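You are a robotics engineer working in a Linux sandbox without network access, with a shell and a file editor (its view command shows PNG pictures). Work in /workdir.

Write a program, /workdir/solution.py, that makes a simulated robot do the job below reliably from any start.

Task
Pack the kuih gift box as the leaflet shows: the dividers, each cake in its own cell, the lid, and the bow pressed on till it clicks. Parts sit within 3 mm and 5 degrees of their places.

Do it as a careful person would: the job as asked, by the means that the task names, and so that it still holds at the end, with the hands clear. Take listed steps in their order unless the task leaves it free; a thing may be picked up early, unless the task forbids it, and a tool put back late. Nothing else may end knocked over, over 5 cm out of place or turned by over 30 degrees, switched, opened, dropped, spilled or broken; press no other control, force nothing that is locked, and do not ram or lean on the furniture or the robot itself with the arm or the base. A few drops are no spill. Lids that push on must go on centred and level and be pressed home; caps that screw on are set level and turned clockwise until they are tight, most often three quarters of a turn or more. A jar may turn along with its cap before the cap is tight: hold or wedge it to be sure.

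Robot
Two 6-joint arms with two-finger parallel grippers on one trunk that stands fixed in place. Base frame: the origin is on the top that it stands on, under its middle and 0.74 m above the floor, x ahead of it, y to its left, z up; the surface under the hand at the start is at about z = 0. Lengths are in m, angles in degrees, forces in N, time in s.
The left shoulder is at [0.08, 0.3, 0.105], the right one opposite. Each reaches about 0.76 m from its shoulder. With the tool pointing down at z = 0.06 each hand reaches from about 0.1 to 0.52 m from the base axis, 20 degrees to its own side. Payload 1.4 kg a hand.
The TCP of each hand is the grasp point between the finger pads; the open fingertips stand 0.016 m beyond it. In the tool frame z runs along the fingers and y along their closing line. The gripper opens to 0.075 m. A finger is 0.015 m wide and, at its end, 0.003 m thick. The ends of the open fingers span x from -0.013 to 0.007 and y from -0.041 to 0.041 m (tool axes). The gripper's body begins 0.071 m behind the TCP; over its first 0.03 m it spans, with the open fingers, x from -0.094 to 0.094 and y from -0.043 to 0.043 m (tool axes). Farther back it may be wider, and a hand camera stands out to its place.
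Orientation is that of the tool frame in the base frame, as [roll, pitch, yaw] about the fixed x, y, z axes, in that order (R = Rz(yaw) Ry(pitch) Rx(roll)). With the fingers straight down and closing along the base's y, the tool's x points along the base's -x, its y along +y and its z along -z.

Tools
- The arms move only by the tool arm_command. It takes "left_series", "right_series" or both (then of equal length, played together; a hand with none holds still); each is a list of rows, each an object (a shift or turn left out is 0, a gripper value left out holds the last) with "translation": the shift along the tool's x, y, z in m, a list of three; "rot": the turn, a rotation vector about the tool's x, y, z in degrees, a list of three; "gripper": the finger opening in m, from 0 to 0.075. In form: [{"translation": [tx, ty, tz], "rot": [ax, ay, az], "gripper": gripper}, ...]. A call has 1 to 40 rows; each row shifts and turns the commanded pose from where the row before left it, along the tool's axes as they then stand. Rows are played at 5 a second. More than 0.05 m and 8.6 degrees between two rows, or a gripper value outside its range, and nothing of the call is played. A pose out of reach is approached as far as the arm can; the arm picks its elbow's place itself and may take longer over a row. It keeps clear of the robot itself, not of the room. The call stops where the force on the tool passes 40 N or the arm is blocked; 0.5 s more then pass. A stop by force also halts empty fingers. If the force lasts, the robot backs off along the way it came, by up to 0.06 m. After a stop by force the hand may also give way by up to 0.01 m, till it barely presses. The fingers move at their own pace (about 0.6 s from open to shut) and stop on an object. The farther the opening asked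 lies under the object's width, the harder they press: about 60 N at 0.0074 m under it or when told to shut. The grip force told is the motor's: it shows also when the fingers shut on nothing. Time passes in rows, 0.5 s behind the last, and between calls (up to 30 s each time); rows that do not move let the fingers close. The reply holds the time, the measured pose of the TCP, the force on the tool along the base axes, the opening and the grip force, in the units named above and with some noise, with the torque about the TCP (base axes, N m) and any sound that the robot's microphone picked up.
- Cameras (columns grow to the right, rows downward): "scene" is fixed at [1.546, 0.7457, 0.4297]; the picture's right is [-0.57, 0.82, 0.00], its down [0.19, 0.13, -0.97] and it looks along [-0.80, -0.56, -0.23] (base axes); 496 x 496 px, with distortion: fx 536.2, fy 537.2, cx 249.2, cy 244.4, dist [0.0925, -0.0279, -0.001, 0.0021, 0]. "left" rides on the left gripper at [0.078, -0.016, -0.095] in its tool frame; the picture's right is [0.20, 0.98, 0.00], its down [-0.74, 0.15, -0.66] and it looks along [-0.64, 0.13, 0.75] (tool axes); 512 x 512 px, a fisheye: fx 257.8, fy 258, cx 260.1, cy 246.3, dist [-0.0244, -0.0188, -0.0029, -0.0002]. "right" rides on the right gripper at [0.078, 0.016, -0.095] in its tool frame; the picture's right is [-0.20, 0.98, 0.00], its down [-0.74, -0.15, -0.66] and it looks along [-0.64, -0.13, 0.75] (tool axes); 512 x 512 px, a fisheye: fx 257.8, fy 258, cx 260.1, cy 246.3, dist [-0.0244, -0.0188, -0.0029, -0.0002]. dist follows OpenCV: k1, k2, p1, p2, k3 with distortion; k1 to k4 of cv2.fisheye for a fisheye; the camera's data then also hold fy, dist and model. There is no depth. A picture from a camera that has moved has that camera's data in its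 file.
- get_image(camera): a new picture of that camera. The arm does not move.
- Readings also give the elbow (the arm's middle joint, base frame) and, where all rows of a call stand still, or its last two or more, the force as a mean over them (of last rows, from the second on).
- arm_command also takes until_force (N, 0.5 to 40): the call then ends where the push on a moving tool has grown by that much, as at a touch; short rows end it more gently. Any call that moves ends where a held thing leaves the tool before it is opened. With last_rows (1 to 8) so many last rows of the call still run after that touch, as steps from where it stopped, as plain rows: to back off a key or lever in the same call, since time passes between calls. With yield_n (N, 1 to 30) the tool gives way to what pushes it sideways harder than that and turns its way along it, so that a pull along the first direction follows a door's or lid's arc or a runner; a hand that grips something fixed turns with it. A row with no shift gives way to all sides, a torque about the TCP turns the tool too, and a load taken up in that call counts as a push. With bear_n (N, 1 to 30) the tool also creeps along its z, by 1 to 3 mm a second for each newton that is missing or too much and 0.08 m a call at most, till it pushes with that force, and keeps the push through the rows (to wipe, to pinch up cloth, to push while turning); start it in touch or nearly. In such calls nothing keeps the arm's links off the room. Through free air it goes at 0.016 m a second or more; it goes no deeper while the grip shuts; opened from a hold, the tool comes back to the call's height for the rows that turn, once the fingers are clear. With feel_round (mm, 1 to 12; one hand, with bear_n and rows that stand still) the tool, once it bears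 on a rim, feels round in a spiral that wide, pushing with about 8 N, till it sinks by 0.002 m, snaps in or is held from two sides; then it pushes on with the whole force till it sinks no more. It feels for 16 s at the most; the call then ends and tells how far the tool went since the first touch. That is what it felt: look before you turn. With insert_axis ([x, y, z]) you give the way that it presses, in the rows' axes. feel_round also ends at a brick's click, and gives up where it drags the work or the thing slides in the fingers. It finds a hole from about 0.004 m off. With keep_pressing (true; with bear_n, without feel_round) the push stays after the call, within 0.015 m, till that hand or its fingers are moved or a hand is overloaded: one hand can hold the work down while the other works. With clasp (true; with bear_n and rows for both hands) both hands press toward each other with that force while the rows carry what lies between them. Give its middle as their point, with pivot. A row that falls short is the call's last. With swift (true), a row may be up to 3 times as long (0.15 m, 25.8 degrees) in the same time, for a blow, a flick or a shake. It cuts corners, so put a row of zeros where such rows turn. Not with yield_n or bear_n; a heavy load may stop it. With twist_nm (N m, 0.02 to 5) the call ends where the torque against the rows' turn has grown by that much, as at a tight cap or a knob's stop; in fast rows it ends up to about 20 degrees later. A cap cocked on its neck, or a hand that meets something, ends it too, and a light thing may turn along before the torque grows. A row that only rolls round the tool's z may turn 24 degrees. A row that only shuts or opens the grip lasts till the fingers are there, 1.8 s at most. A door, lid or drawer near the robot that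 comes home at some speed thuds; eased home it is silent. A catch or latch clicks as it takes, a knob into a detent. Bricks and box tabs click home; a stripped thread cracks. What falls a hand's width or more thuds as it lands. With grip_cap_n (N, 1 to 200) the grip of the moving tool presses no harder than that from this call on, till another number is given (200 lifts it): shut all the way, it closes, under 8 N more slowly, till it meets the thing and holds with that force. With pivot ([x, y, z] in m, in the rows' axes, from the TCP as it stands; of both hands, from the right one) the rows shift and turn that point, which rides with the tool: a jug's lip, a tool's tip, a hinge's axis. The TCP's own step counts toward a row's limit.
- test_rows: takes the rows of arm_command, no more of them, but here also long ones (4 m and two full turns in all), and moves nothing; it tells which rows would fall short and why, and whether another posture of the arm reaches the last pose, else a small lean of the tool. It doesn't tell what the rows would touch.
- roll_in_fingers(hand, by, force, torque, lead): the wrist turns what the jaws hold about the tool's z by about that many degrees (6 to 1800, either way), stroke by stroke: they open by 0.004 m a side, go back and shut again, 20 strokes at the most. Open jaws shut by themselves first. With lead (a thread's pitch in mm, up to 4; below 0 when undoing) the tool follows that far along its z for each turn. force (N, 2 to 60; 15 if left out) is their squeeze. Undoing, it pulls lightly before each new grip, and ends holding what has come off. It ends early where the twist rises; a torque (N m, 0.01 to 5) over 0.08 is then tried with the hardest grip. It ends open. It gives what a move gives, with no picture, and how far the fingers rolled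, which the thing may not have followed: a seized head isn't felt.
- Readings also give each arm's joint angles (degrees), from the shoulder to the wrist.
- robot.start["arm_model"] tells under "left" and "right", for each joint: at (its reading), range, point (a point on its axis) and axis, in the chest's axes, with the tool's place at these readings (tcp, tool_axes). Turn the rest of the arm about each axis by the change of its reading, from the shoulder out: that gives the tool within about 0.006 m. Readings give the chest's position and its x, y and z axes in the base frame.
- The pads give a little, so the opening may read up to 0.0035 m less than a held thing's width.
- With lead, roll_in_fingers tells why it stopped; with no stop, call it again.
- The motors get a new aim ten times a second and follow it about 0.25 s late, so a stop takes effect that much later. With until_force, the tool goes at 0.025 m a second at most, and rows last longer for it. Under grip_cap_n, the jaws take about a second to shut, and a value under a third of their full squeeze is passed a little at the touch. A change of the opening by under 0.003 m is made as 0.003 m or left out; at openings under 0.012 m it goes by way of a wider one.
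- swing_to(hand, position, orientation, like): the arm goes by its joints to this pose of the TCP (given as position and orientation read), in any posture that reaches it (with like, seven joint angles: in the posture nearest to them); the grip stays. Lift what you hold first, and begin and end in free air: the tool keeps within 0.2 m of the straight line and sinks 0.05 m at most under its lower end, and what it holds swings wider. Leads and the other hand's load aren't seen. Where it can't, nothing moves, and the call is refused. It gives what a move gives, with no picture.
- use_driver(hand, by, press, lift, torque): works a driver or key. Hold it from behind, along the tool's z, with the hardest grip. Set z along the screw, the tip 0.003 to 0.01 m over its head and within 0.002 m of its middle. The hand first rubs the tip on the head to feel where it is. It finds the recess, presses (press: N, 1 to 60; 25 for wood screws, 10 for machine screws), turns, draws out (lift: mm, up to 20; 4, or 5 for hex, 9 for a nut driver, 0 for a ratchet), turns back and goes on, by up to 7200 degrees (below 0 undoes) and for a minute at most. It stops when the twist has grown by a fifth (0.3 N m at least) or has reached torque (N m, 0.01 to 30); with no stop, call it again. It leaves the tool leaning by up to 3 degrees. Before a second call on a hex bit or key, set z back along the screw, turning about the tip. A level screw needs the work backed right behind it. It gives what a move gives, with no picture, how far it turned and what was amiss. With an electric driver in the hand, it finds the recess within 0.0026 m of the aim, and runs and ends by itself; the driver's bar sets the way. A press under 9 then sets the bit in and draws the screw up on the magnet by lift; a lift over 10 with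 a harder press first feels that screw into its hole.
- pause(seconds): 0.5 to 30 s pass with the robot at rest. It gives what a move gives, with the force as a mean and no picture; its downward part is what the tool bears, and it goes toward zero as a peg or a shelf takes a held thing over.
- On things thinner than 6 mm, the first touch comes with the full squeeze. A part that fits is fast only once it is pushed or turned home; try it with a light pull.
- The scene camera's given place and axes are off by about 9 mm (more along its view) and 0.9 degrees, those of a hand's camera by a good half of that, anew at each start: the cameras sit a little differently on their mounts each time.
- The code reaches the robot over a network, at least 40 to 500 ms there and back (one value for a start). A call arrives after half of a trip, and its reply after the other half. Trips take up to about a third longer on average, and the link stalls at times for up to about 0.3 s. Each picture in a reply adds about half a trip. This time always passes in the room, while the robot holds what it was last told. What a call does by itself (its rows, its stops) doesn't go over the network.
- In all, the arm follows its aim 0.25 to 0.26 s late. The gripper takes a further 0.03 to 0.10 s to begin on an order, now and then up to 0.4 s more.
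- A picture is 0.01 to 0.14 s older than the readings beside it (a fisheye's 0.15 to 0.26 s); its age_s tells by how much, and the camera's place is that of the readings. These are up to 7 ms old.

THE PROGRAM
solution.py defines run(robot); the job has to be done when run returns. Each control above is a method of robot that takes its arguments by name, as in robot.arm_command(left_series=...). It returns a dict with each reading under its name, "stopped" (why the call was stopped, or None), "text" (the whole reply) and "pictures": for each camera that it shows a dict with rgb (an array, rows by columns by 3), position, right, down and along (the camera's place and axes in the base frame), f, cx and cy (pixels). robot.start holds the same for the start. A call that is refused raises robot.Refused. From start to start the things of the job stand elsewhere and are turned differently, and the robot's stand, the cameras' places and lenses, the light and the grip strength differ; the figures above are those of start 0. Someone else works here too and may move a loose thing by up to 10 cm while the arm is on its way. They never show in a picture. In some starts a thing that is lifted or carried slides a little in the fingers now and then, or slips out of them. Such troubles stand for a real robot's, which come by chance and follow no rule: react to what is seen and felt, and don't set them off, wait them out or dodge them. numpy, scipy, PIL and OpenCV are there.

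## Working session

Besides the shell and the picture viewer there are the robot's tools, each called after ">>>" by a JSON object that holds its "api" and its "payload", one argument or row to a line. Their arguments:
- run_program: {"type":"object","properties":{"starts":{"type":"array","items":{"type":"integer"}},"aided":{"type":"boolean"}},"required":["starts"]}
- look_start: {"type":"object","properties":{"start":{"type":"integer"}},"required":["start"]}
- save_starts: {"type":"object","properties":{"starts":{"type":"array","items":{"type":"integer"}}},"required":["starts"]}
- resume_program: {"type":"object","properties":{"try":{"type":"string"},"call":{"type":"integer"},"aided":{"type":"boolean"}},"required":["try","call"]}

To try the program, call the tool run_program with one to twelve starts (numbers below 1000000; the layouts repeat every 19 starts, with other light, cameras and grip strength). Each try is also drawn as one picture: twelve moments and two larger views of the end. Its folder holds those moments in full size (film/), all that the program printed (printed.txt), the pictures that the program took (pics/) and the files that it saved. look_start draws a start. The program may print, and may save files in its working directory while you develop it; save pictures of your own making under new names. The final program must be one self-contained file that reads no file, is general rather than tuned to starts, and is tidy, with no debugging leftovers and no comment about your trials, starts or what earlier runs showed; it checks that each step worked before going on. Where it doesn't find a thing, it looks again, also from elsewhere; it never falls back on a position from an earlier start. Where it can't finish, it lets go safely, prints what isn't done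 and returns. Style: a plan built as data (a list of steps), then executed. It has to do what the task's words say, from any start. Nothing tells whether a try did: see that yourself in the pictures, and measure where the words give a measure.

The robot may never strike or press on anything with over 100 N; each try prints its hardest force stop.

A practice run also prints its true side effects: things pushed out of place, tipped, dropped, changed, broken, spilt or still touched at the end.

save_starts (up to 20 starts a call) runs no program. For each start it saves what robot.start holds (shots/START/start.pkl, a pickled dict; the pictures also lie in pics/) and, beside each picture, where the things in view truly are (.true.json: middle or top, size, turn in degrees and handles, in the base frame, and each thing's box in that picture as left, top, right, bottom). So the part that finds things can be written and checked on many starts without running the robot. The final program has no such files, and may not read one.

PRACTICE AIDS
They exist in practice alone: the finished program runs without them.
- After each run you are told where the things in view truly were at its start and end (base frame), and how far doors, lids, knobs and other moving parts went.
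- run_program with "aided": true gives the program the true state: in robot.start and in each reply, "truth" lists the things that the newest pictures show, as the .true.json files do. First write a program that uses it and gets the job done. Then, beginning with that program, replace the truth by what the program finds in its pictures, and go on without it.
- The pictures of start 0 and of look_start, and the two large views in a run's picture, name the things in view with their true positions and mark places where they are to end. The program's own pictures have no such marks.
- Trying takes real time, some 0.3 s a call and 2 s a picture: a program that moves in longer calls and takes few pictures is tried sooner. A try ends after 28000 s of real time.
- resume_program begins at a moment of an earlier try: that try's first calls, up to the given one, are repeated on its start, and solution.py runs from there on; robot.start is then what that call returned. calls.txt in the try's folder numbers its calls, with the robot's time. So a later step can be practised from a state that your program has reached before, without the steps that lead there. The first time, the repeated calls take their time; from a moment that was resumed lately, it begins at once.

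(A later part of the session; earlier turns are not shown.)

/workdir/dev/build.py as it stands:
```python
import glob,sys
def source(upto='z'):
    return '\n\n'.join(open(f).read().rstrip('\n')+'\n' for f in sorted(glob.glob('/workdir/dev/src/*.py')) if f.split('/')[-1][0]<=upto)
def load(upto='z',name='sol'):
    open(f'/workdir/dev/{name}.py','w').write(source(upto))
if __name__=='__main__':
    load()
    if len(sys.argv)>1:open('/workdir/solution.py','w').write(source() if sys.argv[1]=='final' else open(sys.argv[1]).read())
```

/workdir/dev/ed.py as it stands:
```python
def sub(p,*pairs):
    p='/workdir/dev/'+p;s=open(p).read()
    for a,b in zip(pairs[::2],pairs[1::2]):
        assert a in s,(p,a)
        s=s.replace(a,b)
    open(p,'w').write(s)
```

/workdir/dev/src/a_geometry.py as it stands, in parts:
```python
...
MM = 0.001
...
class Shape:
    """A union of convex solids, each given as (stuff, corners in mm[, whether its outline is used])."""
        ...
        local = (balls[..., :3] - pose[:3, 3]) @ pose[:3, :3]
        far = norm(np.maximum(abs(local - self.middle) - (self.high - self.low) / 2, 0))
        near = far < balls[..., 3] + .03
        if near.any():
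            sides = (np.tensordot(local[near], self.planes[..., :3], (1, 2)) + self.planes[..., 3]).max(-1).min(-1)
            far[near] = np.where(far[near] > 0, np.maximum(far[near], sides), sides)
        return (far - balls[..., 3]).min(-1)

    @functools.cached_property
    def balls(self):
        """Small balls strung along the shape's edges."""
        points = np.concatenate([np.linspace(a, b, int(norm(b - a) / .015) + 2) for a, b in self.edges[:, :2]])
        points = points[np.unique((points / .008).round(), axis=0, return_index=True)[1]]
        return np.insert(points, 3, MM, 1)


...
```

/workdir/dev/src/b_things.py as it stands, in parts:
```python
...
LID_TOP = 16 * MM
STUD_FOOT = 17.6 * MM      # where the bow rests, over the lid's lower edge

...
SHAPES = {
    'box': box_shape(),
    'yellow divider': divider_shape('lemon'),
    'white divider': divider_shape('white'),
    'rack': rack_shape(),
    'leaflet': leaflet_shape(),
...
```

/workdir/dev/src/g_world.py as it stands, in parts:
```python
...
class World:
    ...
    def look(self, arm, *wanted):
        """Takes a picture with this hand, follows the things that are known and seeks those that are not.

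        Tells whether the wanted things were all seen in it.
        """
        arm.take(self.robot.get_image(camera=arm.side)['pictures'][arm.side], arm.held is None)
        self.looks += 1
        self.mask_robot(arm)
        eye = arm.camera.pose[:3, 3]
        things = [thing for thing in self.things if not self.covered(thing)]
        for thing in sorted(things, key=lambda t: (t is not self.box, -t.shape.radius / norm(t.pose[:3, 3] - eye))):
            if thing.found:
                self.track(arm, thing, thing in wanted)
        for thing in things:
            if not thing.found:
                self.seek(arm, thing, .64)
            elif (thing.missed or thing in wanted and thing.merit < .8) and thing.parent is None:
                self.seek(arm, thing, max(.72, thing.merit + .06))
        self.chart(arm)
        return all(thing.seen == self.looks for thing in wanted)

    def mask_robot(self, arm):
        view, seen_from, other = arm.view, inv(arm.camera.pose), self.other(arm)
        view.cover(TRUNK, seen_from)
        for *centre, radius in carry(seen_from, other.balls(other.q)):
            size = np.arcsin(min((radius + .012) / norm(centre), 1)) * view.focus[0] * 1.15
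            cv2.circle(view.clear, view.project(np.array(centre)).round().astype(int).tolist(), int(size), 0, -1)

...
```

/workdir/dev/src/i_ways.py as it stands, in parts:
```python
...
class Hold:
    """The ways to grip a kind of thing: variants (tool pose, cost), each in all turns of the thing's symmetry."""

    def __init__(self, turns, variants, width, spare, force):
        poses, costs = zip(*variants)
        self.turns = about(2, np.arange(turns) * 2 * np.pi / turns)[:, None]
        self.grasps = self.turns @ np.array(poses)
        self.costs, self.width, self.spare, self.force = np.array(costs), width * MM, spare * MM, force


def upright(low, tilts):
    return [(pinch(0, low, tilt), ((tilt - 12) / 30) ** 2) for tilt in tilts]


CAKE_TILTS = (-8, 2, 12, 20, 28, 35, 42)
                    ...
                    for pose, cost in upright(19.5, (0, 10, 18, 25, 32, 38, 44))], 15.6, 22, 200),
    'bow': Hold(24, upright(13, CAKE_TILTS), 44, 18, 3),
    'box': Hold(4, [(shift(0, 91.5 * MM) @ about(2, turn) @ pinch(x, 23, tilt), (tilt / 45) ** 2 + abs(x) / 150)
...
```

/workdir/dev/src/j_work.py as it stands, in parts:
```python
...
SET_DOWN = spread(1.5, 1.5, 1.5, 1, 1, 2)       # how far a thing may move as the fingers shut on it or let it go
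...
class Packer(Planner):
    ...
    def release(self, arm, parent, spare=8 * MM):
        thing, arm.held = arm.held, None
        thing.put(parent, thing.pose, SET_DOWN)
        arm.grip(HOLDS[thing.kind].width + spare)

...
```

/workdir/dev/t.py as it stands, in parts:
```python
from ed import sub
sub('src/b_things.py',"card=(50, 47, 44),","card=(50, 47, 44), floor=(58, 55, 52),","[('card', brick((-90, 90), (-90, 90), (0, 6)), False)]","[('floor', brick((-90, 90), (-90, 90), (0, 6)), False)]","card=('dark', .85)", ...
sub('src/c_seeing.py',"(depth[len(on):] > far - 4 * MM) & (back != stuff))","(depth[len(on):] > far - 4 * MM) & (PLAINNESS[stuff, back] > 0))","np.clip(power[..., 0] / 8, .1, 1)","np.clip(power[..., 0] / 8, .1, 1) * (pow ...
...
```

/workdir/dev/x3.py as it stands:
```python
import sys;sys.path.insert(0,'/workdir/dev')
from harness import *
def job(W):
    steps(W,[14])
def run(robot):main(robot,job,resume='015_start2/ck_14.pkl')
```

```bash
cd /workdir/dev/src; cat j_work.py
```

```text
# ---------------------------------------------------------------- the work

TRIES = 7
SET_DOWN = spread(1.5, 1.5, 1.5, 1, 1, 2)       # how far a thing may move as the fingers shut on it or let it go
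ON_TABLE = spread(2, 2, .3, .1, .1, 1.5)


class Packer(Planner):
    """Does the steps of the plan, and checks each."""

    def confirm(self, arm, *things):
        """Makes sure by a picture that these things are there, and about where they were thought to be."""
        expected = [thing.pose for thing in things]
        self.look(arm, *things)
        for thing, pose in zip(things, expected):
            if thing.seen != self.looks:
                raise Setback(f'the {thing.kind} is not seen', thing)
            if thing.parent is not arm.tool and self.astray(thing, pose, .012, 10 * DEG):
                raise Setback(f'the {thing.kind} is not where it was')

    @staticmethod
    def astray(thing, pose, *limits):
        """Whether a thing is farther from a pose than a distance or an angle, in all turns of its symmetry."""
        turns = len(HOLDS[thing.kind].turns)
        spin = yaw_of(inv(pose) @ thing.pose)
        return (apart(pose @ about(2, spin - wrap(spin, 2 * np.pi / turns) * (turns < 8)), thing.pose) > limits).any()

    def shift_tool(self, arm, *goals, stride=.01):
        if arm.line(*goals, stride=stride):
            raise Setback('the hand was stopped')

    def back_off(self, arm):
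        """Lifts the tool clear: straight up, or backward too where the reach runs out."""
        upward = raised(arm.pose, .05)
        if arm.strain(arm.joints_for(upward)) < .6:
            self.shift_tool(arm, upward)
        else:
            self.shift_tool(arm, *[raised(arm.pose, *lift) for lift in PICK_LIFTS[1:]], stride=.008)

    def seize(self, arm, thing, grasp):
        """Brings the open fingers round a thing, looking on the way, and shuts them."""
        hold = HOLDS[thing.kind]
        self.go(self.use(arm), arm.joints_for(raised(thing.pose @ grasp, *PICK_LIFTS[-1])), grip=hold.width + hold.spare)
        self.confirm(arm, thing)
        self.shift_tool(arm, raised(thing.pose @ grasp, *PICK_LIFTS[1]))
        self.confirm(arm, thing)
        arm.settle(thing.pose @ grasp, MM * (1 + arm.strain(arm.q)))
        width = arm.grip(0, hold.force)
        if not .35 * hold.width < width > hold.width - 6 * MM or width > hold.width + 4 * MM:
            arm.grip(hold.width + hold.spare)
            raise Setback(f'the grip on the {thing.kind} is amiss', thing)
        arm.held, thing.home = thing, thing.pose
        thing.put(arm.tool, thing.pose, SET_DOWN)

    def release(self, arm, parent, spare=8 * MM):
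        thing, arm.held = arm.held, None
        thing.put(parent, thing.pose, SET_DOWN)
        arm.grip(HOLDS[thing.kind].width + spare)

    def lay_flat(self, thing, doubt):
        pose = thing.pose
        thing.put(None, flat(*pose[:2, 3], yaw_of(pose), self.level(thing.kind, pose)), doubt)

    def stage(self, steps):
        """Slides the box by its wall to where these steps are in good reach."""
        stand = self.stand(steps)
        if stand:
            path, arm, grasp, relabel = stand
            if (apart(path[0], path[-1]) > (.02, 2 * DEG)).any():
                self.seize(arm, self.box, grasp)
                self.shift_tool(arm, *raised(path[1:] @ grasp, 1.5 * MM), path[-1] @ grasp, stride=.012)
                self.release(arm, None, 14 * MM)
                self.lay_flat(self.box, ON_TABLE)
                self.back_off(arm)
                self.confirm(arm, self.box)
            self.box.relabel(relabel)

    def draw_lid(self):
        """Draws the lid nearer with the shut fingertips bearing lightly on its top."""
        haul = self.haul()
        if haul is None:
            raise Setback('the lid is out of reach', self.lid)
        arm, poses, path = haul
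        self.go(self.use(arm), arm.joints_for(raised(poses[0], *PICK_LIFTS[-1])), grip=0)
        self.confirm(arm, self.lid)
        self.shift_tool(arm, raised(poses[0], *PICK_LIFTS[1]), raised(poses[0], -6 * MM))
        self.lid.put(None, path[-1], ROUGH)
        self.shift_tool(arm, *raised(poses[1:], -9 * MM), stride=.008)
        self.back_off(arm)
        self.inspect(self.lid)

    def bearing(self, way, offset):
        """The tool pose that has the held part at its place, but for an offset in the place's axes."""
        return self.seat(way.thing, way.place) @ offset @ inv(way.thing.local)

    def seat(self, thing, place):
        """A place in the base frame; the bow's goes by the lid as it truly sits."""
        pose = self.box.pose @ place
        return frame(apply(self.lid.pose, [(0, 0, STUD_FOOT)])[0], pose[:3, :3]) if thing is self.bow else pose

    def set_cake(self, way):
        arm = way.arm
        self.shift_tool(arm, self.bearing(way, shift(z=.05)), self.bearing(way, shift(z=.008)))
        self.look(arm, way.thing, self.box)
        arm.settle(self.bearing(way, shift(z=.004)), .7 * MM)
        self.shift_tool(arm, self.bearing(way, shift(z=-MM)))
        self.release(arm, self.box)

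    def slot_divider(self, way):
        """Dips the far end in behind the rim, leads it to the far wall and lowers the near end after it."""
        arm, ahead = way.arm, -np.sign(way.grasp[0, 0])

        def pose(height, along, dip):
            far_end = shift(ahead * LENGTH / 2)
            return self.bearing(way, shift(ahead * along, 0, height - FLOOR) @ far_end @ about(1, ahead * dip * DEG) @ inv(far_end))

        self.shift_tool(arm, pose(.05, -.009, 2), pose(.036, -.009, 4.5))
        for height in (.033, .032):
            self.confirm(arm, way.thing, self.box)
            arm.settle(pose(height, -.009, 4.5), MM, .12)
        heights = FLOOR + np.arange(0, .011, MM)
        q = arm.joints_for(np.array([pose(height, 0, 0) for height in heights]))
        low = heights[np.argmax(np.r_[self.room(arm, q, .011)[:-1] > MM, True])]
        self.shift_tool(arm, pose(.032, .002, 4.5), stride=.004)
        self.shift_tool(arm, pose(.031, .002, 0), pose(.022, .001, 0), pose(low - 2 * MM, .001, 0), stride=.004)
        self.release(arm, self.box)
        way.thing.put(self.box, self.box.pose @ way.place, spread(.5, 1.5, 3, 3, 1.5, .7))

    def press_on(self, way):
        """Lowers the lid or the bow onto its seat, centred and level; the lid is pressed home as it is held."""
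        arm, under = way.arm, self.lid if way.thing is self.bow else self.box
        self.shift_tool(arm, self.bearing(way, shift(z=.024)))
        for height in (.019, .018):
            self.confirm(arm, way.thing, under)
            arm.settle(self.bearing(way, shift(z=height)), .7 * MM, way.thing.shape.radius)
        self.shift_tool(arm, self.bearing(way, shift(z=.004)), stride=.004)
        arm.press(15 if way.thing is self.lid else 2)
        self.release(arm, self.box, 14 * MM)

    def click_bow(self):
        """Presses on the bow's top with the shut fingertips till it clicks."""
        top = lambda: apply(self.bow.pose, [(0, 0, self.bow.shape.high[2])])[0]
        arm, pose = self.poke(top())
        self.go(self.use(arm), arm.joints_for(raised(pose, .03)))
        arm.grip(0, 20)
        self.confirm(arm, self.bow, self.lid)
        pose = frame(top() - (pose @ [.003, 0, .0145, 0])[:3], pose[:3, :3])
        arm.settle(raised(pose, .005))
        self.shift_tool(arm, pose)
        self.clicked = arm.press(37)
        self.back_off(arm)
        self.look(arm, self.bow, self.lid)

    def sits(self, step):
        """Whether the step's part is seen at its place; before saying no, looks again from elsewhere."""
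        thing = self.packed[step]
        for again in (False, True):
            if again or thing.seen != self.looks or 'divider' in step.kind:
                self.inspect(thing)
            if not self.astray(thing, self.seat(thing, step.place), 2.2 * MM, 3.5 * DEG):
                return True
        return False

    def pack(self, step, ahead):
        """Takes a part, brings it to its place and checks it there."""
        if step in self.packed and self.packed[step].parent is self.box and self.sits(step):
            return
        way = self.way(step)
        if step.kind == 'lid' and self.lid.parent is None and not (way and way.cost < 1.5):
            self.draw_lid()
            way = self.way(step)
        if way is None:
            self.stage([step] + [later for later in ahead if later.family == step.family])
            way = self.way(step)
        if way is None:
            raise Setback(f'there is no way to take the {step.kind} to its place', *self.spares(step))
        arm, thing = way.arm, way.thing
        if arm.held is None:
            self.seize(arm, thing, way.grasp)
            self.packed[step] = thing
            self.back_off(arm)
            self.confirm(arm, thing)
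        self.go(self.use(arm), arm.joints_for(self.bearing(way, shift(z=PUT_LIFTS[-1][0]))))
        self.confirm(arm, thing, self.lid if thing is self.bow else self.box)
        dict(divider=self.slot_divider, cake=self.set_cake, lid=self.press_on, bow=self.press_on)[step.family](way)
        self.back_off(arm)
        self.look(arm, thing, self.box)
        if thing is self.bow:
            self.click_bow()
        if not self.sits(step):
            raise Setback(f'the {step.kind} does not sit right')

    def recover(self, doubted):
        """Gets the hands clear after a setback, and looks for what is in doubt."""
        for arm in self.arms:
            thing = arm.held
            if thing is self.box:
                self.release(arm, None, 14 * MM)
                self.lay_flat(thing, ON_TABLE)
            elif thing and arm.grip(0, HOLDS[thing.kind].force) < .35 * HOLDS[thing.kind].width:
                arm.held, doubted = None, {thing, *doubted}
                self.lay_flat(thing, ROUGH)
            if arm.pose[2, 3] < .07:
                self.back_off(arm)
        for thing in doubted:
            if not self.holder(thing):
                self.inspect(thing)

    def persist(self, job, *details):
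        """Does a job, and takes it up afresh after a setback."""
        doubted = None
        for _ in range(TRIES):
            try:
                if doubted is not None:
                    self.recover(doubted)
                return job(*details)
            except (Setback, self.robot.Refused) as setback:
                print('Setback:', setback)
                doubted = getattr(setback, 'doubted', ())
        raise Setback('too many setbacks')

    def do(self, plan, k):
        step, ahead = plan[k], plan[k + 1:]
        if step.family in ('divider', 'cake') and step.family != plan[k - 1].family:
            self.persist(self.stage, [step] + [later for later in ahead if later.family == step.family])
        self.persist(self.pack, step, ahead)
```

```bash
cd /workdir/dev; cat ed.py; python3 - <<'E'
from ed import sub
sub('src/a_geometry.py','''    @functools.cached_property
    def balls(self):''','''    def squeezed(self, axis, scale):
        """The shape as it is when it has given way along an axis."""
        squeeze = np.eye(3) + (scale - 1) * np.outer(axis, axis)
        return Shape([(stuff, np.array(corners) @ squeeze, *rest) for stuff, corners, *rest in self.solids])

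    @functools.cached_property
    def balls(self):''')
sub('src/i_ways.py',"'bow': Hold(24, upright(13, CAKE_TILTS), 44, 18, 3),","'bow': Hold(24, upright(13, CAKE_TILTS), 45, 17, 3, give=15),",
"def __init__(self, turns, variants, width, spare, force):","def __init__(self, turns, variants, width, spare, force, give=6):",
"        self.costs, self.width, self.spare, self.force = np.array(costs), width * MM, spare * MM, force\n",
"        self.costs, self.width, self.spare, self.force = np.array(costs), width * MM, spare * MM, force\n        self.least = max(width - give, .35 * width) * MM\n")
sub('src/j_work.py',"if not .35 * hold.width < width > hold.width - 6 * MM or width > hold.width + 4 * MM:","if not hold.least < width < hold.width + 4 * MM:",
"""        thing.put(arm.tool, thing.pose, SET_DOWN)
""","""        thing.put(arm.tool, thing.pose, SET_DOWN)
        if thing is self.bow:
            thing.shape = thing.shape.squeezed(thing.local[1, :3], width / hold.width)
""",
"""        thing.put(parent, thing.pose, SET_DOWN)
""","""        thing.put(parent, thing.pose, SET_DOWN)
        thing.shape = SHAPES[thing.kind]
""",
"self.release(arm, self.box, 14 * MM)\n\n    def click_bow","self.release(arm, self.box, 12 * MM)\n\n    def click_bow")
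E
python3 build.py x3.py; grep CK ../runs/015_start2/log.txt; ls ../runs | tail -5
```

```text
def sub(p,*pairs):
    p='/workdir/dev/'+p;s=open(p).read()
    for a,b in zip(pairs[::2],pairs[1::2]):
        assert a in s,(p,a)
        s=s.replace(a,b)
    open(p,'w').write(s)
CK 13 22
CK 14 54
SETBACK the grip on the bow is amiss <sol.Thing object at 0x7f499471e9f0>
SETBACK the grip on the bow is amiss <sol.Thing object at 0x7f499471e9f0>
SETBACK the grip on the bow is amiss <sol.Thing object at 0x7f499471e9f0>
SETBACK the grip on the bow is amiss <sol.Thing object at 0x7f499471e9f0>
SETBACK the grip on the bow is amiss <sol.Thing object at 0x7f499471e9f0>
SETBACK the grip on the bow is amiss <sol.Thing object at 0x7f499471e9f0>
SETBACK the grip on the bow is amiss <sol.Thing object at 0x7f499471e9f0>
SETBACK too many setbacks
013_start0
014_start2
015_start2
016_start2
017_start2
```

>>> {"api": "resume_program", "payload": {
  "try": "015_start2",
  "call": 54
}}

```text
start 2: the program ran to its end; ended at 139 s after 34 calls; force stops 0; side effects: kuih bow is still touched; picture: runs/018_start2/film.png
truly, at the start (base frame, m): gift box middle [0.315, -0.266, 0.019], turned -40.0 degrees; yellow divider middle [0.115, -0.179, 0.017], turned -11.0 degrees; yellow divider middle [0.121, -0.148, 0.017], turned -11.0 degrees; white divider middle [0.127, -0.117, 0.017], turned -11.0 degrees; white divider middle [0.133, -0.085, 0.017], turned -11.0 degrees; yellow tapioca cake middle [0.552, -0.418, 0.018], turned -82.0 degrees; pink layer cake middle [0.473, -0.369, 0.018], turned -75.0 degrees; blue rice cake middle [0.567, -0.482, 0.018], turned -79.0 degrees; green rice cake middle [0.537, -0.354, 0.018], turned -72.0 degrees; red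 bean cake middle [0.503, -0.497, 0.017], turned -76.0 degrees; green rice cake middle [0.601, -0.339, 0.018], turned -80.0 degrees; blue rice cake middle [0.632, -0.467, 0.018], turned -73.0 degrees; pink layer cake middle [0.488, -0.433, 0.018], turned -77.0 degrees; yellow tapioca cake middle [0.617, -0.403, 0.018], turned -81.0 degrees; clear lid middle [0.317, 0.087, 0.016], turned 71.0 degrees; ribbon bow middle [0.456, -0.083, 0.018], turned 63.0 degrees
truly, at the end (base frame, m): gift box middle [0.315, -0.266, 0.019], turned -40.0 degrees; yellow divider middle [0.115, -0.179, 0.017], turned -11.0 degrees; yellow divider middle [0.121, -0.148, 0.017], turned -11.0 degrees; white divider middle [0.127, -0.117, 0.017], turned -11.0 degrees; white divider middle [0.133, -0.085, 0.017], turned -11.0 degrees; yellow tapioca cake middle [0.552, -0.418, 0.018], turned -82.0 degrees; pink layer cake middle [0.473, -0.369, 0.018], turned -75.0 degrees; blue rice cake middle [0.567, -0.482, 0.018], turned -79.0 degrees; green rice cake middle [0.537, -0.354, 0.018], turned -72.0 degrees; red bean cake middle [0.503, -0.497, 0.017], turned -76.0 degrees; green rice cake middle [0.601, -0.339, 0.018], turned -80.0 degrees; blue rice cake middle [0.632, -0.467, 0.018], turned -73.0 degrees; pink layer cake middle [0.488, -0.433, 0.018], turned -77.0 degrees; yellow tapioca cake middle [0.617, -0.403, 0.018], turned -81.0 degrees; clear lid middle [0.316, -0.266, 0.042], turned 50.0 degrees; ribbon bow middle [0.316, -0.266, 0.108], turned 24.0 degrees
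Setback: the bow is not seen
Setback: the bow is not seen
Setback: the bow is not seen
Setback: the bow is not seen
Setback: the bow is not seen
Setback: the bow is not seen
Setback: the bow is not seen
", line 62, in main
    try:job(W)
        ~~~^^^
  File "solution.py", line 4, in job
    steps(W,[14])
    ~~~~~^^^^^^^^
  File "/workdir/dev/harness.py", line 85, in steps
    for k in ks:ck(W,k);W.do(PLAN,k)
                        ~~~~^^^^^^^^
  File "/workdir/dev/sol.py", line 1787, in do
    self.persist(self.pack, step, ahead)
    ~~~~~~~~~~~~^^^^^^^^^^^^^^^^^^^^^^^^
  File "/workdir/dev/sol.py", line 1781, in persist
    raise Setback('too many setbacks')
sol.Setback: too many setbacks

real 46s cpu 6s looks 27 calls 88
```

```bash
cd /workdir/runs/018_start2; cut -c1-260 log.txt | head -40; ls
```

```text
CK 14 54
WAY bow right 0.5 tilt 20 at [ 1.   3.8 28.5]
  55 t99 r 10 p [451.2 -89.4  85.2] lag [-1.5  0.1 -4.3] F [-1.9 -2.  -0.3] w61.9 g0.0   miss [2.3 1.  2.6] 0.6
look 17 right bow:98/202/3000/116 MISSED box 
  57 t102 r 7 p [456.3 -84.7  46.7] lag [-1.4  0.3 -6.6] F [2.1 1.2 1. ] w61.9 g0.1   miss [0.9 0.1 3.5] 0.3
look 18 right bow:98/246/4142/113 MISSED box 
  59 t104 r 4 p [456.2 -84.9  30.6] lag [-0.5  1.  -5.4] F [ 0.3 -0.1  0.8] w61.9 g0.2   miss [-0.1 -0.6  2.3] 0.3
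  60 t105 r 3 p [456.1 -84.9  29. ] lag [ 0.6  1.7 -2.6] F [-1.9 -1.1 -0.2] w61.9 g0.0   miss [-0.2 -0.6  0.6] 0.2
  61 t107 r 2 p [455.6 -84.3  28.9] lag [ 1.   0.9 -2.3] F [-1.4 -0.8  0.1] w40.4 g1.3  
  62 t108 r 2 p [455.6 -84.2  28.9] lag [ 0.9  1.  -2.3] F [-2.1 -1.2  0.4] w36.6 g2.4  
  63 t109 r 2 p [455.6 -84.2  29. ] lag [ 0.9  0.9 -2.4] F [-2.  -1.8 -0.2] w36.6 g2.3  
  64 t112 r 8 p [455.1 -84.1  77.3] lag [0.  0.4 4.8] F [-1.1 -0.1 -0.4] w36.6 g1.9   miss [-0.1 -0.6 -1.7] 0.1
look 19 right bow:92/166/3538/115 MISSED box inhand [   5.3    0.1   28.4 -131.9 -101.5   23.1]
  66 t116 r 14 p [ 315.8 -265.1  122. ] lag [-1.8 -2.  -0.8] F [-2.  -1.2 -2.5] w36.6 g1.7   miss [0.6 0.6 1.5] 0.3
look 20 right bow:88/166/3532/113 lid:92/1548/4663/143 MISSED box inhand [   5.3    0.1   28.4 -131.8 -101.5   23.1]
  68 t118 r 6 p [ 316.3 -265.6   94.9] lag [-0.8 -0.3 -2.4] F [4.6 1.3 2.3] w44.9 g8.0   miss [0.9 0.2 0.4] 0.3
look 21 right bow:41/246/4102/120 lid:91/1605/3809/148 MISSED box,bow inhand [   5.3    0.1   28.4 -131.8 -101.5   23.1]
SETBACK the bow is not seen
  70 t120 r 2 p [ 316.  -265.3   94.5] lag [-0.7 -0.4 -2.3] F [0.6 0.1 0.6] w45.1 g7.5  
WAY bow right 0.2 tilt 20 at [ 1.1  4.5 28.5]
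  71 t122 r 4 p [ 315.6 -267.   119.8] lag [-0.5 -0.3  2.4] F [ 0.3  0.6 -0.6] w45.1 g7.4   miss [ 0.3 -0.9 -0.5] 0.1
look 22 right bow:39/242/3952/117 lid:93/1521/4688/145 MISSED box,bow inhand [   5.3    0.1   28.4 -131.8 -101.5   23.1]
SETBACK the bow is not seen
  73 t124 r 2 p [ 315.8 -266.8  119.8] lag [-0.5 -0.5  2.2] F [-0.2  0.4 -1.1] w45.1 g7.9  
WAY bow right 0.2 tilt 20 at [ 1.1  4.5 28.5]
  74 t125 r 3 p [ 315.5 -266.6  120.1] lag [-0.4  0.2  2.1] F [-0.4 -0.7 -0.5] w45.1 g7.3   miss [-0.  -0.  -0.1] 0.1
look 23 right bow:38/238/3985/117 lid:92/1541/4720/145 MISSED box,bow inhand [   5.3    0.1   28.4 -131.8 -101.5   23.1]
SETBACK the bow is not seen
  76 t127 r 2 p [ 315.5 -266.7  120.2] lag [-0.4  0.2  1.9] F [ 0.4 -0.9 -1.2] w45.1 g7.3  
WAY bow right 0.2 tilt 20 at [ 1.1  4.5 28.5]
  77 t128 r 3 p [ 315.1 -266.7  120.4] lag [0.  0.9 0.7] F [-0.8 -0.2 -1.1] w45.1 g7.3   miss [-0.3 -0.9  0.2] 0.2
look 24 right bow:39/238/3966/117 lid:91/1551/4655/146 MISSED box,bow,pc inhand [   5.3    0.1   28.4 -131.8 -101.5   23.1]
SETBACK the bow is not seen
  79 t130 r 2 p [ 315.1 -266.7  120.6] lag [-0.1  0.6  0.7] F [-1.2  0.1 -0.3] w45.1 g7.8  
WAY bow right 0.2 tilt 20 at [ 1.1  4.5 28.5]
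  80 t131 l 4 p [256.5 300.7 328.6] lag [ 0.1  0.3 -0.4] F [ 0.7 -0.1  0.2] w15.0 g0.1   miss [-0.6 -0.3  1.5] 0.5
  81 t132 r 3 p [ 315.2 -266.7  120.6] lag [ 1.4  0.8 -0.5] F [-1.6 -0.7 -0.2] w45.1 g7.0   miss [-0.3 -0.6  0.4] 0.2
look 25 right bow:40/242/3951/118 lid:90/1556/4650/145 MISSED box,bow,pc inhand [   5.3    0.1   28.4 -131.8 -101.5   23.1]
SETBACK the bow is not seen
  83 t134 r 2 p [ 315.3 -266.7  120.6] lag [ 1.3  0.6 -0.4] F [-0.9  0.2  0.6] w45.1 g7.2  
L017.jpg
L018.jpg
L019.jpg
L020.jpg
L021.jpg
L022.jpg
L023.jpg
L024.jpg
L025.jpg
L026.jpg
L027.jpg
calls.txt
ck_14.pkl
ck_end.pkl
film
film.png
log.txt
pics
printed.txt
rec.pkl
solution.py
```

```bash
cd /workdir/runs/018_start2; ls pics | head -12; python3 ../../dev/mont.py L019.jpg L020.jpg L021.jpg -c 3 -s 500; cat ../../dev/mont.py; sed -n 1,20p calls.txt | cut -c1-200
```

```text
070_right.json
070_right.png
072_right.json
072_right.png
075_right.json
075_right.png
083_right.json
083_right.png
086_right.json
086_right.png
088_right.json
088_right.png
import sys,cv2,numpy as np
def mont(files,out,cols=3,scale=1.0,crop=None,rot=False):
    ims=[]
    for f in files:
        im=cv2.imread(f) if isinstance(f,str) else f
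        if crop: im=im[crop[1]:crop[3],crop[0]:crop[2]]
        if rot: im=im[::-1,::-1]
        im=cv2.resize(im,None,fx=scale,fy=scale,interpolation=cv2.INTER_CUBIC if scale>1 else cv2.INTER_AREA)
        if isinstance(f,str): cv2.putText(im,f.split('/')[-1][:-4],(3,14),0,.5,(255,255,0),1)
        ims.append(im)
    H=max(i.shape[0] for i in ims);W=max(i.shape[1] for i in ims)
    ims=[np.pad(i,((0,H-i.shape[0]),(0,W-i.shape[1]),(0,0))) for i in ims]
    cols=min(cols,len(ims))
    while len(ims)%cols: ims.append(ims[0]*0)
    cv2.imwrite(out,np.vstack([np.hstack(ims[i:i+cols]) for i in range(0,len(ims),cols)]))
if __name__=='__main__':
    import argparse
    a=argparse.ArgumentParser();a.add_argument('f',nargs='+');a.add_argument('-c',type=int,default=3);a.add_argument('-s',type=float,default=1);a.add_argument('-k',type=int,nargs=4);a.add_argument('-r',action='store_true');a.add_argument('-o',default='/workdir/dev/v.png')
    a=a.parse_args();mont(a.f,a.o,a.c,a.s,a.k,a.r)
1 2.4 s arm_command
2 6.1 s arm_command
3 7.3 s arm_command
4 7.5 s get_image
5 10.8 s arm_command
6 10.9 s get_image
7 15.8 s arm_command
8 16.0 s get_image
9 20.1 s arm_command
10 20.3 s get_image
11 24.2 s arm_command
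12 27.5 s arm_command
13 27.7 s get_image
14 32.3 s arm_command
15 32.5 s get_image
16 35.9 s arm_command
17 36.0 s get_image
18 39.4 s arm_command
19 39.5 s get_image
20 43.4 s arm_commandTraceback (most recent call last):
  File "/workdir/runs/018_start2/../../dev/mont.py", line 19, in <module>
    a=a.parse_args();mont(a.f,a.o,a.c,a.s,a.k,a.r)
                     ~~~~^^^^^^^^^^^^^^^^^^^^^^^^^
  File "/workdir/runs/018_start2/../../dev/mont.py", line 8, in mont
    im=cv2.resize(im,None,fx=scale,fy=scale,interpolation=cv2.INTER_CUBIC if scale>1 else cv2.INTER_AREA)
cv2.error: OpenCV(4.12.0) /io/opencv/modules/core/src/alloc.cpp:73: error: (-4:Insufficient memory) Failed to allocate 786432000000 bytes in function 'OutOfMemoryError'
```

View /workdir/dev/v.png

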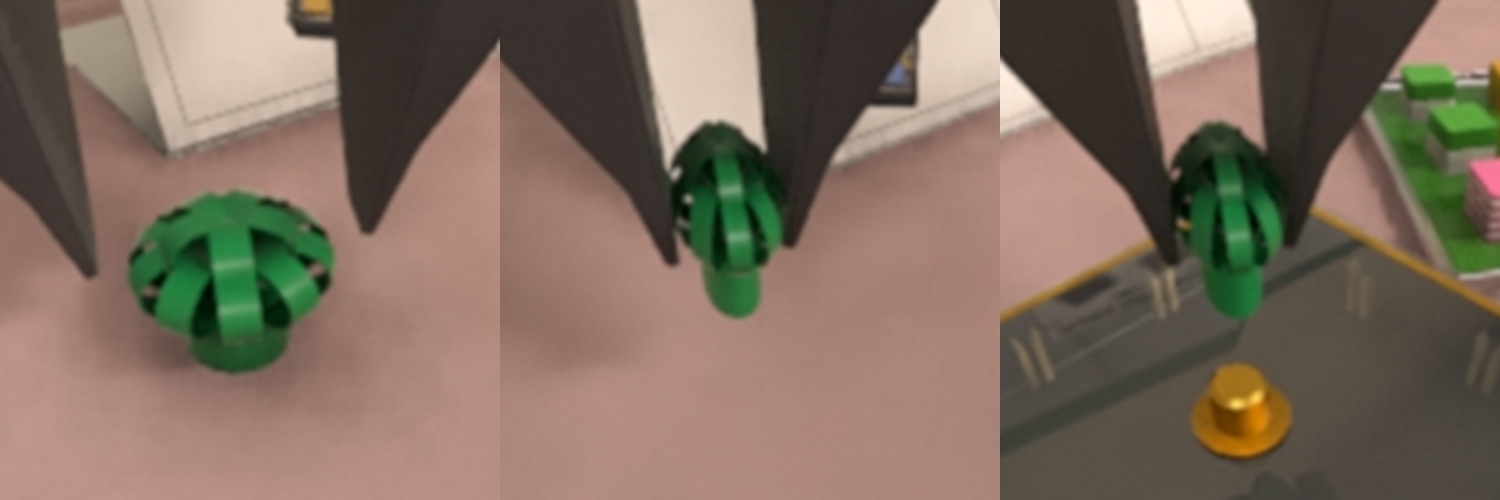

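```bash
cd /workdir/runs/018_start2; python3 ../../dev/mont.py pics/075_right.png pics/083_right.png pics/086_right.png -c 3 -s 2.2 -k 150 130 370 350; ls pics | wc -l; sed -n 60,72p calls.txt
```

```text
24
60 104.9 s arm_command
61 107.1 s arm_command
62 108.2 s arm_command
63 109.2 s arm_command
64 111.5 s arm_command
65 111.6 s get_image
66 115.5 s arm_command
67 115.7 s get_image
68 118.5 s arm_command
69 118.7 s get_image
70 120.3 s arm_command
71 121.8 s arm_command
72 122.0 s get_image
```

View /workdir/dev/v.png

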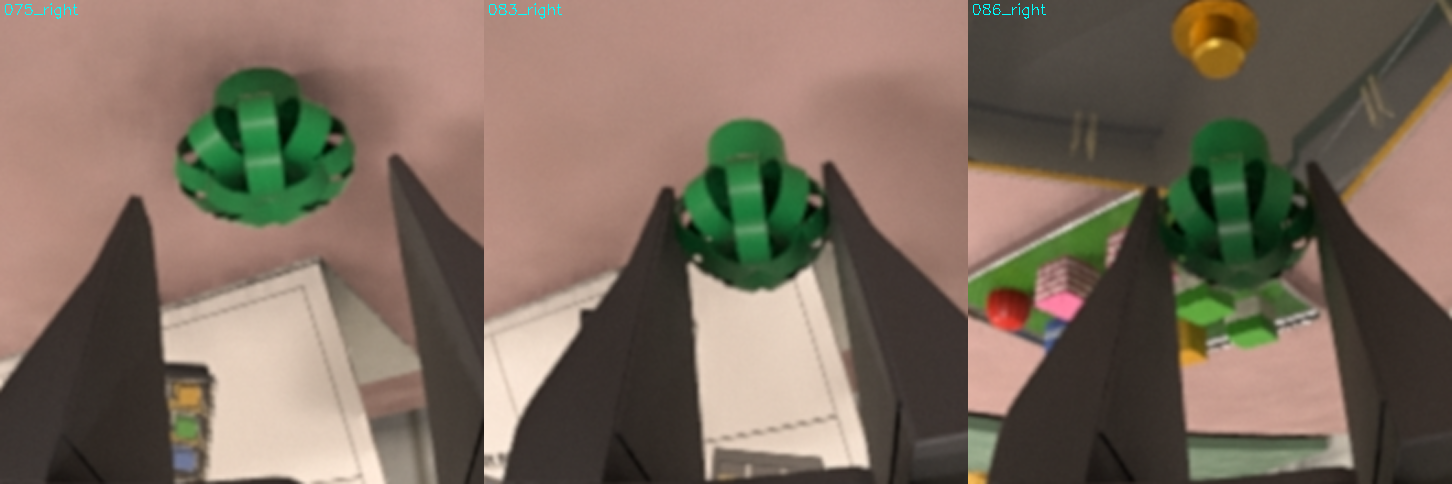

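```bash
cd /workdir/runs/018_start2; ls pics | tr '\n' ' '; python3 ../../dev/mont.py pics/088_right.png pics/091_right.png L021.jpg -c 3 -s 2.2 -k 150 100 370 350 
```

```text
070_right.json 070_right.png 072_right.json 072_right.png 075_right.json 075_right.png 083_right.json 083_right.png 086_right.json 086_right.png 088_right.json 088_right.png 092_right.json 092_right.png 095_right.json 095_right.png 098_right.json 098_right.png 103_right.json 103_right.png 106_right.json 106_right.png 110_right.json 110_right.png [ WARN:0@0.022] global loadsave.cpp:275 findDecoder imread_('pics/091_right.png'): can't open/read file: check file path/integrity
Traceback (most recent call last):
  File "/workdir/runs/018_start2/../../dev/mont.py", line 19, in <module>
    a=a.parse_args();mont(a.f,a.o,a.c,a.s,a.k,a.r)
                     ~~~~^^^^^^^^^^^^^^^^^^^^^^^^^
  File "/workdir/runs/018_start2/../../dev/mont.py", line 6, in mont
    if crop: im=im[crop[1]:crop[3],crop[0]:crop[2]]
                ~~^^^^^^^^^^^^^^^^^^^^^^^^^^^^^^^^^
TypeError: 'NoneType' object is not subscriptable
```

```bash
cd /workdir/runs/018_start2; python3 ../../dev/mont.py pics/088_right.png pics/092_right.png L021.jpg -c 3 -s 2.2 -k 150 100 370 350 
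```

```text
(no output)
```

View /workdir/dev/v.png

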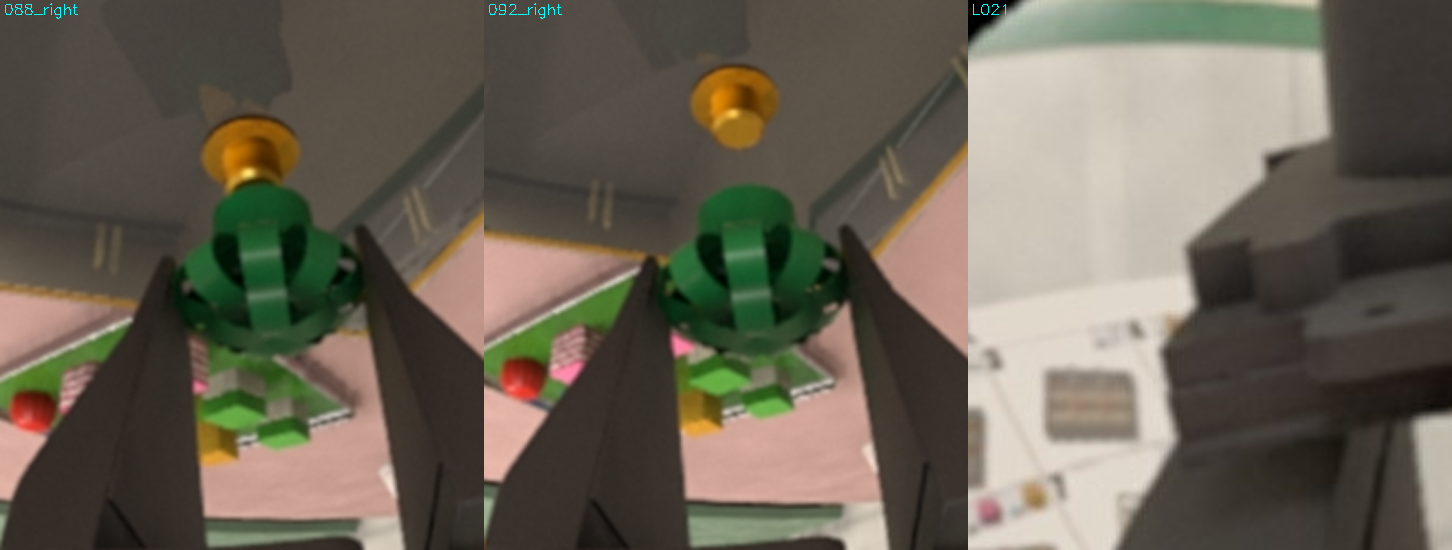

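```bash
cd /workdir/dev; python3 - <<'E'
from ed import sub
sub('src/j_work.py',"""        if thing is self.bow:
            thing.shape = thing.shape.squeezed(thing.local[1, :3], width / hold.width)
""","",
"""        thing.shape = SHAPES[thing.kind]
""","")
sub('src/g_world.py',"""        self.mask_robot(arm)
        eye =""","""        self.mask_robot(arm)
        self.bow.shape = SHAPES['bow'].squeezed(self.bow.local[1, :3], arm.opening / BOW_WIDTH if arm.held is self.bow else 1)
        eye =""")
sub('src/b_things.py',"STUD_FOOT =","BOW_WIDTH = 45 * MM        # it gives way in a grip\nSTUD_FOOT =")
E
python3 build.py x3.py
```

```text
(no output)
```

>>> {"api": "resume_program", "payload": {
  "try": "015_start2",
  "call": 54
}}

```text
start 2: the program ran to its end; ended at 164 s after 47 calls; force stops 1, the hardest at 40 N; side effects: none; picture: runs/019_start2/film.png
truly, at the start (base frame, m): gift box middle [0.315, -0.266, 0.019], turned -40.0 degrees; yellow divider middle [0.115, -0.179, 0.017], turned -11.0 degrees; yellow divider middle [0.121, -0.148, 0.017], turned -11.0 degrees; white divider middle [0.127, -0.117, 0.017], turned -11.0 degrees; white divider middle [0.133, -0.085, 0.017], turned -11.0 degrees; yellow tapioca cake middle [0.552, -0.418, 0.018], turned -82.0 degrees; pink layer cake middle [0.473, -0.369, 0.018], turned -75.0 degrees; blue rice cake middle [0.567, -0.482, 0.018], turned -79.0 degrees; green rice cake middle [0.537, -0.354, 0.018], turned -72.0 degrees; red bean cake middle [0.503, -0.497, 0.017], turned -76.0 degrees; green rice cake middle [0.601, -0.339, 0.018], turned -80.0 degrees; blue rice cake middle [0.632, -0.467, 0.018], turned -73.0 degrees; pink layer cake middle [0.488, -0.433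, 0.018], turned -77.0 degrees; yellow tapioca cake middle [0.617, -0.403, 0.018], turned -81.0 degrees; clear lid middle [0.317, 0.087, 0.016], turned 71.0 degrees; ribbon bow middle [0.456, -0.083, 0.018], turned 63.0 degrees
truly, at the end (base frame, m): gift box middle [0.315, -0.266, 0.019], turned -40.0 degrees; yellow divider middle [0.115, -0.179, 0.017], turned -11.0 degrees; yellow divider middle [0.121, -0.148, 0.017], turned -11.0 degrees; white divider middle [0.127, -0.117, 0.017], turned -11.0 degrees; white divider middle [0.133, -0.085, 0.017], turned -11.0 degrees; yellow tapioca cake middle [0.552, -0.418, 0.018], turned -82.0 degrees; pink layer cake middle [0.473, -0.369, 0.018], turned -75.0 degrees; blue rice cake middle [0.567, -0.482, 0.018], turned -79.0 degrees; green rice cake middle [0.537, -0.354, 0.018], turned -72.0 degrees; red bean cake middle [0.503, -0.497, 0.017], turned -76.0 degrees; green rice cake middle [0.601, -0.339, 0.018], turned -80.0 degrees; blue rice cake middle [0.632, -0.467, 0.018], turned -73.0 degrees; pink layer cake middle [0.488, -0.433, 0.018], turned -77.0 degrees; yellow tapioca cake middle [0.617, -0.403, 0.018], turned -81.0 degrees; clear lid middle [0.316, -0.266, 0.042], turned 50.0 degrees; ribbon bow middle [0.316, -0.266, 0.061], turned 24.0 degrees
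bow True [0.3 0.6 1.2] tilt 0.2 yaw 44.9
real 61s cpu 5s looks 25 calls 101
```

```bash
cd /workdir/runs/019_start2; cut -c1-300 log.txt | tail -42
```

```text
  61 t106 r 3 p [456.  -83.5  28.9] lag [ 0.2 -0.5 -2.8] F [-0.6 -1.7  1.3] w61.9 g0.1   miss [-0.3  0.8  0.5] 0.3
  62 t108 r 2 p [455.7 -84.   27.4] lag [ 0.2  0.8 -1.2] F [-3.6 -1.8  1.1] w39.4 g1.8  
  63 t109 r 2 p [455.6 -84.1  27.6] lag [ 0.3  0.8 -1.4] F [-1.  -0.2 -0.2] w35.8 g3.1  
  64 t110 r 2 p [455.6 -84.1  27.6] lag [ 0.3  0.8 -1.4] F [-1.7 -1.3 -1.1] w35.8 g2.5  
  65 t113 r 8 p [455.  -84.   76.3] lag [0.3 0.1 4.5] F [-1.  -1.  -1.7] w35.8 g2.0   miss [-0.1 -0.6 -1.4] 0.2
look 19 right bow:92/166/3509/115 MISSED box inhand [   5.2    0.1   27.1 -131.9 -101.8   22.9]
  67 t117 r 14 p [ 315.7 -266.1  120.3] lag [-1.2 -1.1 -0.3] F [0.7 1.  0.5] w35.8 g3.0   miss [-0.1 -0.3  1. ] 0.3
look 20 right bow:83/166/3509/109 lid:91/1538/4694/143 MISSED box inhand [   5.4    0.1   27.  -131.9 -101.7   22.9]
  69 t120 r 6 p [ 315.5 -266.4   91. ] lag [ 0.8 -0.3  0.3] F [-4.  0. -2.] w45.1 g8.0   miss [-0.5 -0.2 -2.3] 0.4
look 21 right bow:82/194/4497/116 lid:92/1570/3829/143 MISSED box inhand [   5.5    0.1   26.8 -131.9 -101.8   22.8]
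  71 t122 r 3 p [ 317.2 -266.3   88. ] lag [-0.8 -0.  -1.9] F [-0.8 -0.6  0.9] w45.4 g6.5   miss [ 0.9  0.2 -0. ] 0.2
  72 t123 r 3 p [ 317.2 -265.9   88.4] lag [-0.7  0.4  0.5] F [0.  0.  0.3] w45.4 g6.8   miss [0.8 0.7 0.4] 0.2
  73 t124 r 3 p [ 315.5 -266.3   88.6] lag [-0.5  0.5  0.1] F [1.5 0.3 1.1] w45.4 g6.8   miss [-0.8 -0.1  0.6] 0.3
  74 t126 r 3 p [ 315.2 -265.8   86.8] lag [0.7 0.4 0.3] F [-1.3  0.7 -0.5] w45.4 g6.7   miss [-1.  -0.3 -1.2] 0.3
  75 t127 r 3 p [ 316.2 -267.2   87.5] lag [ 0.7 -0.1  0.7] F [-0.8  0.4 -1.1] w45.4 g7.0   miss [-0.1 -1.  -0.5] 0.4
look 22 right bow:86/192/4552/114 lid:92/1565/3813/143 MISSED box inhand [   5.5    0.1   26.7 -131.9 -101.8   22.7]
  77 t129 r 3 p [ 317.1 -265.8   87.8] lag [-0.6  0.5 -0.3] F [ 0.3 -0.2  0.6] w45.4 g6.6   miss [0.7 0.4 0.7] 0.3
  78 t130 r 3 p [ 317.  -266.8   87.5] lag [-0.2  0.   0.4] F [ 1.8 -0.6 -0.2] w45.4 g6.8   miss [0.5 0.1 0.5] 0.4
  79 t131 r 3 p [ 315.9 -266.5   86.3] lag [ 0.   1.4 -0.1] F [ 0.7 -0.6 -0.2] w45.4 g7.3   miss [-0.5 -0.6 -0.8] 0.0
  80 t133 r 6 p [ 316.3 -266.5   73.1] lag [ 0.1  0.6 -2. ] F [0.1 0.2 1.8] w45.4 g7.2   miss [-0.1 -0.5  0. ] 0.1
  81 t134 r 3 p [ 316.3 -266.5   70.7] lag [ 0.1  0.9 -3.6] F [-0.3  0.3  3.6] w45.4 g6.7  
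  82 t136 r 4 p [ 316.4 -266.5   70.9] lag [ 0.  -0.3 -2.2] F [-1.   0.3  0.4] w45.4 g6.6  
  83 t137 r 2 p [ 316.6 -266.6   70.5] lag [-0.2 -0.3 -1.8] F [0.1 0.4 1.1] w57.4 g0.2  
  84 t139 r 8 p [ 315.3 -266.9  119.2] lag [0.9 0.7 3.3] F [ 0.4 -0.1 -0.3] w57.4 g0.1   miss [-1.2 -0.7 -1.3] 0.1
look 23 right bow:91/214/3377/121 box:50/945/11275/42 MISSED box 
  86 t142 r 8 p [ 323.1 -266.9  123.9] lag [-0.7  0.4 -0. ] F [0.  1.1 0.1] w57.4 g0.0   miss [ 0.6 -0.6 -0.8] 0.3
  87 t147 r 2 p [ 322.8 -266.2  123.7] lag [-0.3 -0.5 -0.1] F [ 0.5 -0.6 -0.2] w0.0 g44.3  
look 24 right bow:78/182/3191/121 lid:99/1440/2839/157 MISSED box 
  89 t150 r 7 p [ 322.7 -266.3  101.2] lag [ 0.  -0.6 -1.5] F [ 0.4 -0.4  0.9] w0.0 g44.4   miss [0.2 0.8 1.6] 0.2
  90 t151 r 3 p [ 322.4 -266.2   99.3] lag [ 0.3 -0.1 -0.9] F [ 0.2 -1.4  0.4] w0.0 g44.9   miss [-0.1  0.2 -0.3] 0.3
  91 t152 r 1 p [ 322.8 -265.8   96. ] lag [-0.1 -0.7 -2.1] F [ 0.3 -0.9  3.2] w0.0 g43.7   miss [0.4 0.6 1.4] 0.2
  92 t153 r 3 p [ 322.8 -265.8   95.7] lag [-0.1 -0.4 -9.8] F [4.9 0.  9.6] w0.0 g45.1  
  93 t154 r 3 p [ 322.9 -265.9   94.3] lag [ -0.2  -0.4 -16.4] F [ 5.  -0.1 12.6] w0.0 g44.0  heard: snap
  94 t155 r 3 p [ 322.8 -265.9   93.9] lag [ -0.1  -0.5 -24. ] F [ 4.   0.4 19.8] w0.0 g44.9  
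  95 t157 r 3 p [ 322.  -265.8   93.3] lag [  0.6  -0.7 -31.5] F [ 3.4 -0.4 23.4] w0.0 g44.2  
  96 t158 r 3 p [ 320.7 -265.9   91.9] lag [  1.9  -0.5 -38.1] F [ 2.4 -1.  28.2] w0.0 g44.4  
  97 t159 r 3 p [ 320.6 -266.    89.5] lag [  2.   -0.2 -43.7] F [ 0.9 -0.5 30.2] w0.0 g45.0  
  98 t160 r 3 p [ 316.4 -266.9   97.7] lag [  6.1   1.2 -59.9] F [1.1 0.4 3. ] w0.0 g0.0 stopped in row 3 (right hand): the force on the tool passed its limit at 40 N (the readings are from after the stop); the commanded pose is now the measured one stops so far: 1, the hardest at 40 N stopped in ro
  99 t162 r 4 p [ 317.7 -266.7   94.8] lag [-1.3 -0.5  0.9] F [-0.5  1.1  5.6] w0.0 g0.0  stops so far: 1, the hardest at 40 N
  100 t164 r 7 p [ 321.6 -266.   136.5] lag [-4.  -1.2  8.3] F [-7.2 -0.4 -3.7] w0.0 g0.0  stops so far: 1, the hardest at 40 N miss [ 3.8  1.1 -8.3] 0.3
look 25 right bow:79/192/2900/121 lid:98/1425/3043/160 MISSED box 
SITS bow True [0.3 0.6 1.2] tilt 0.2 yaw 44.9
```

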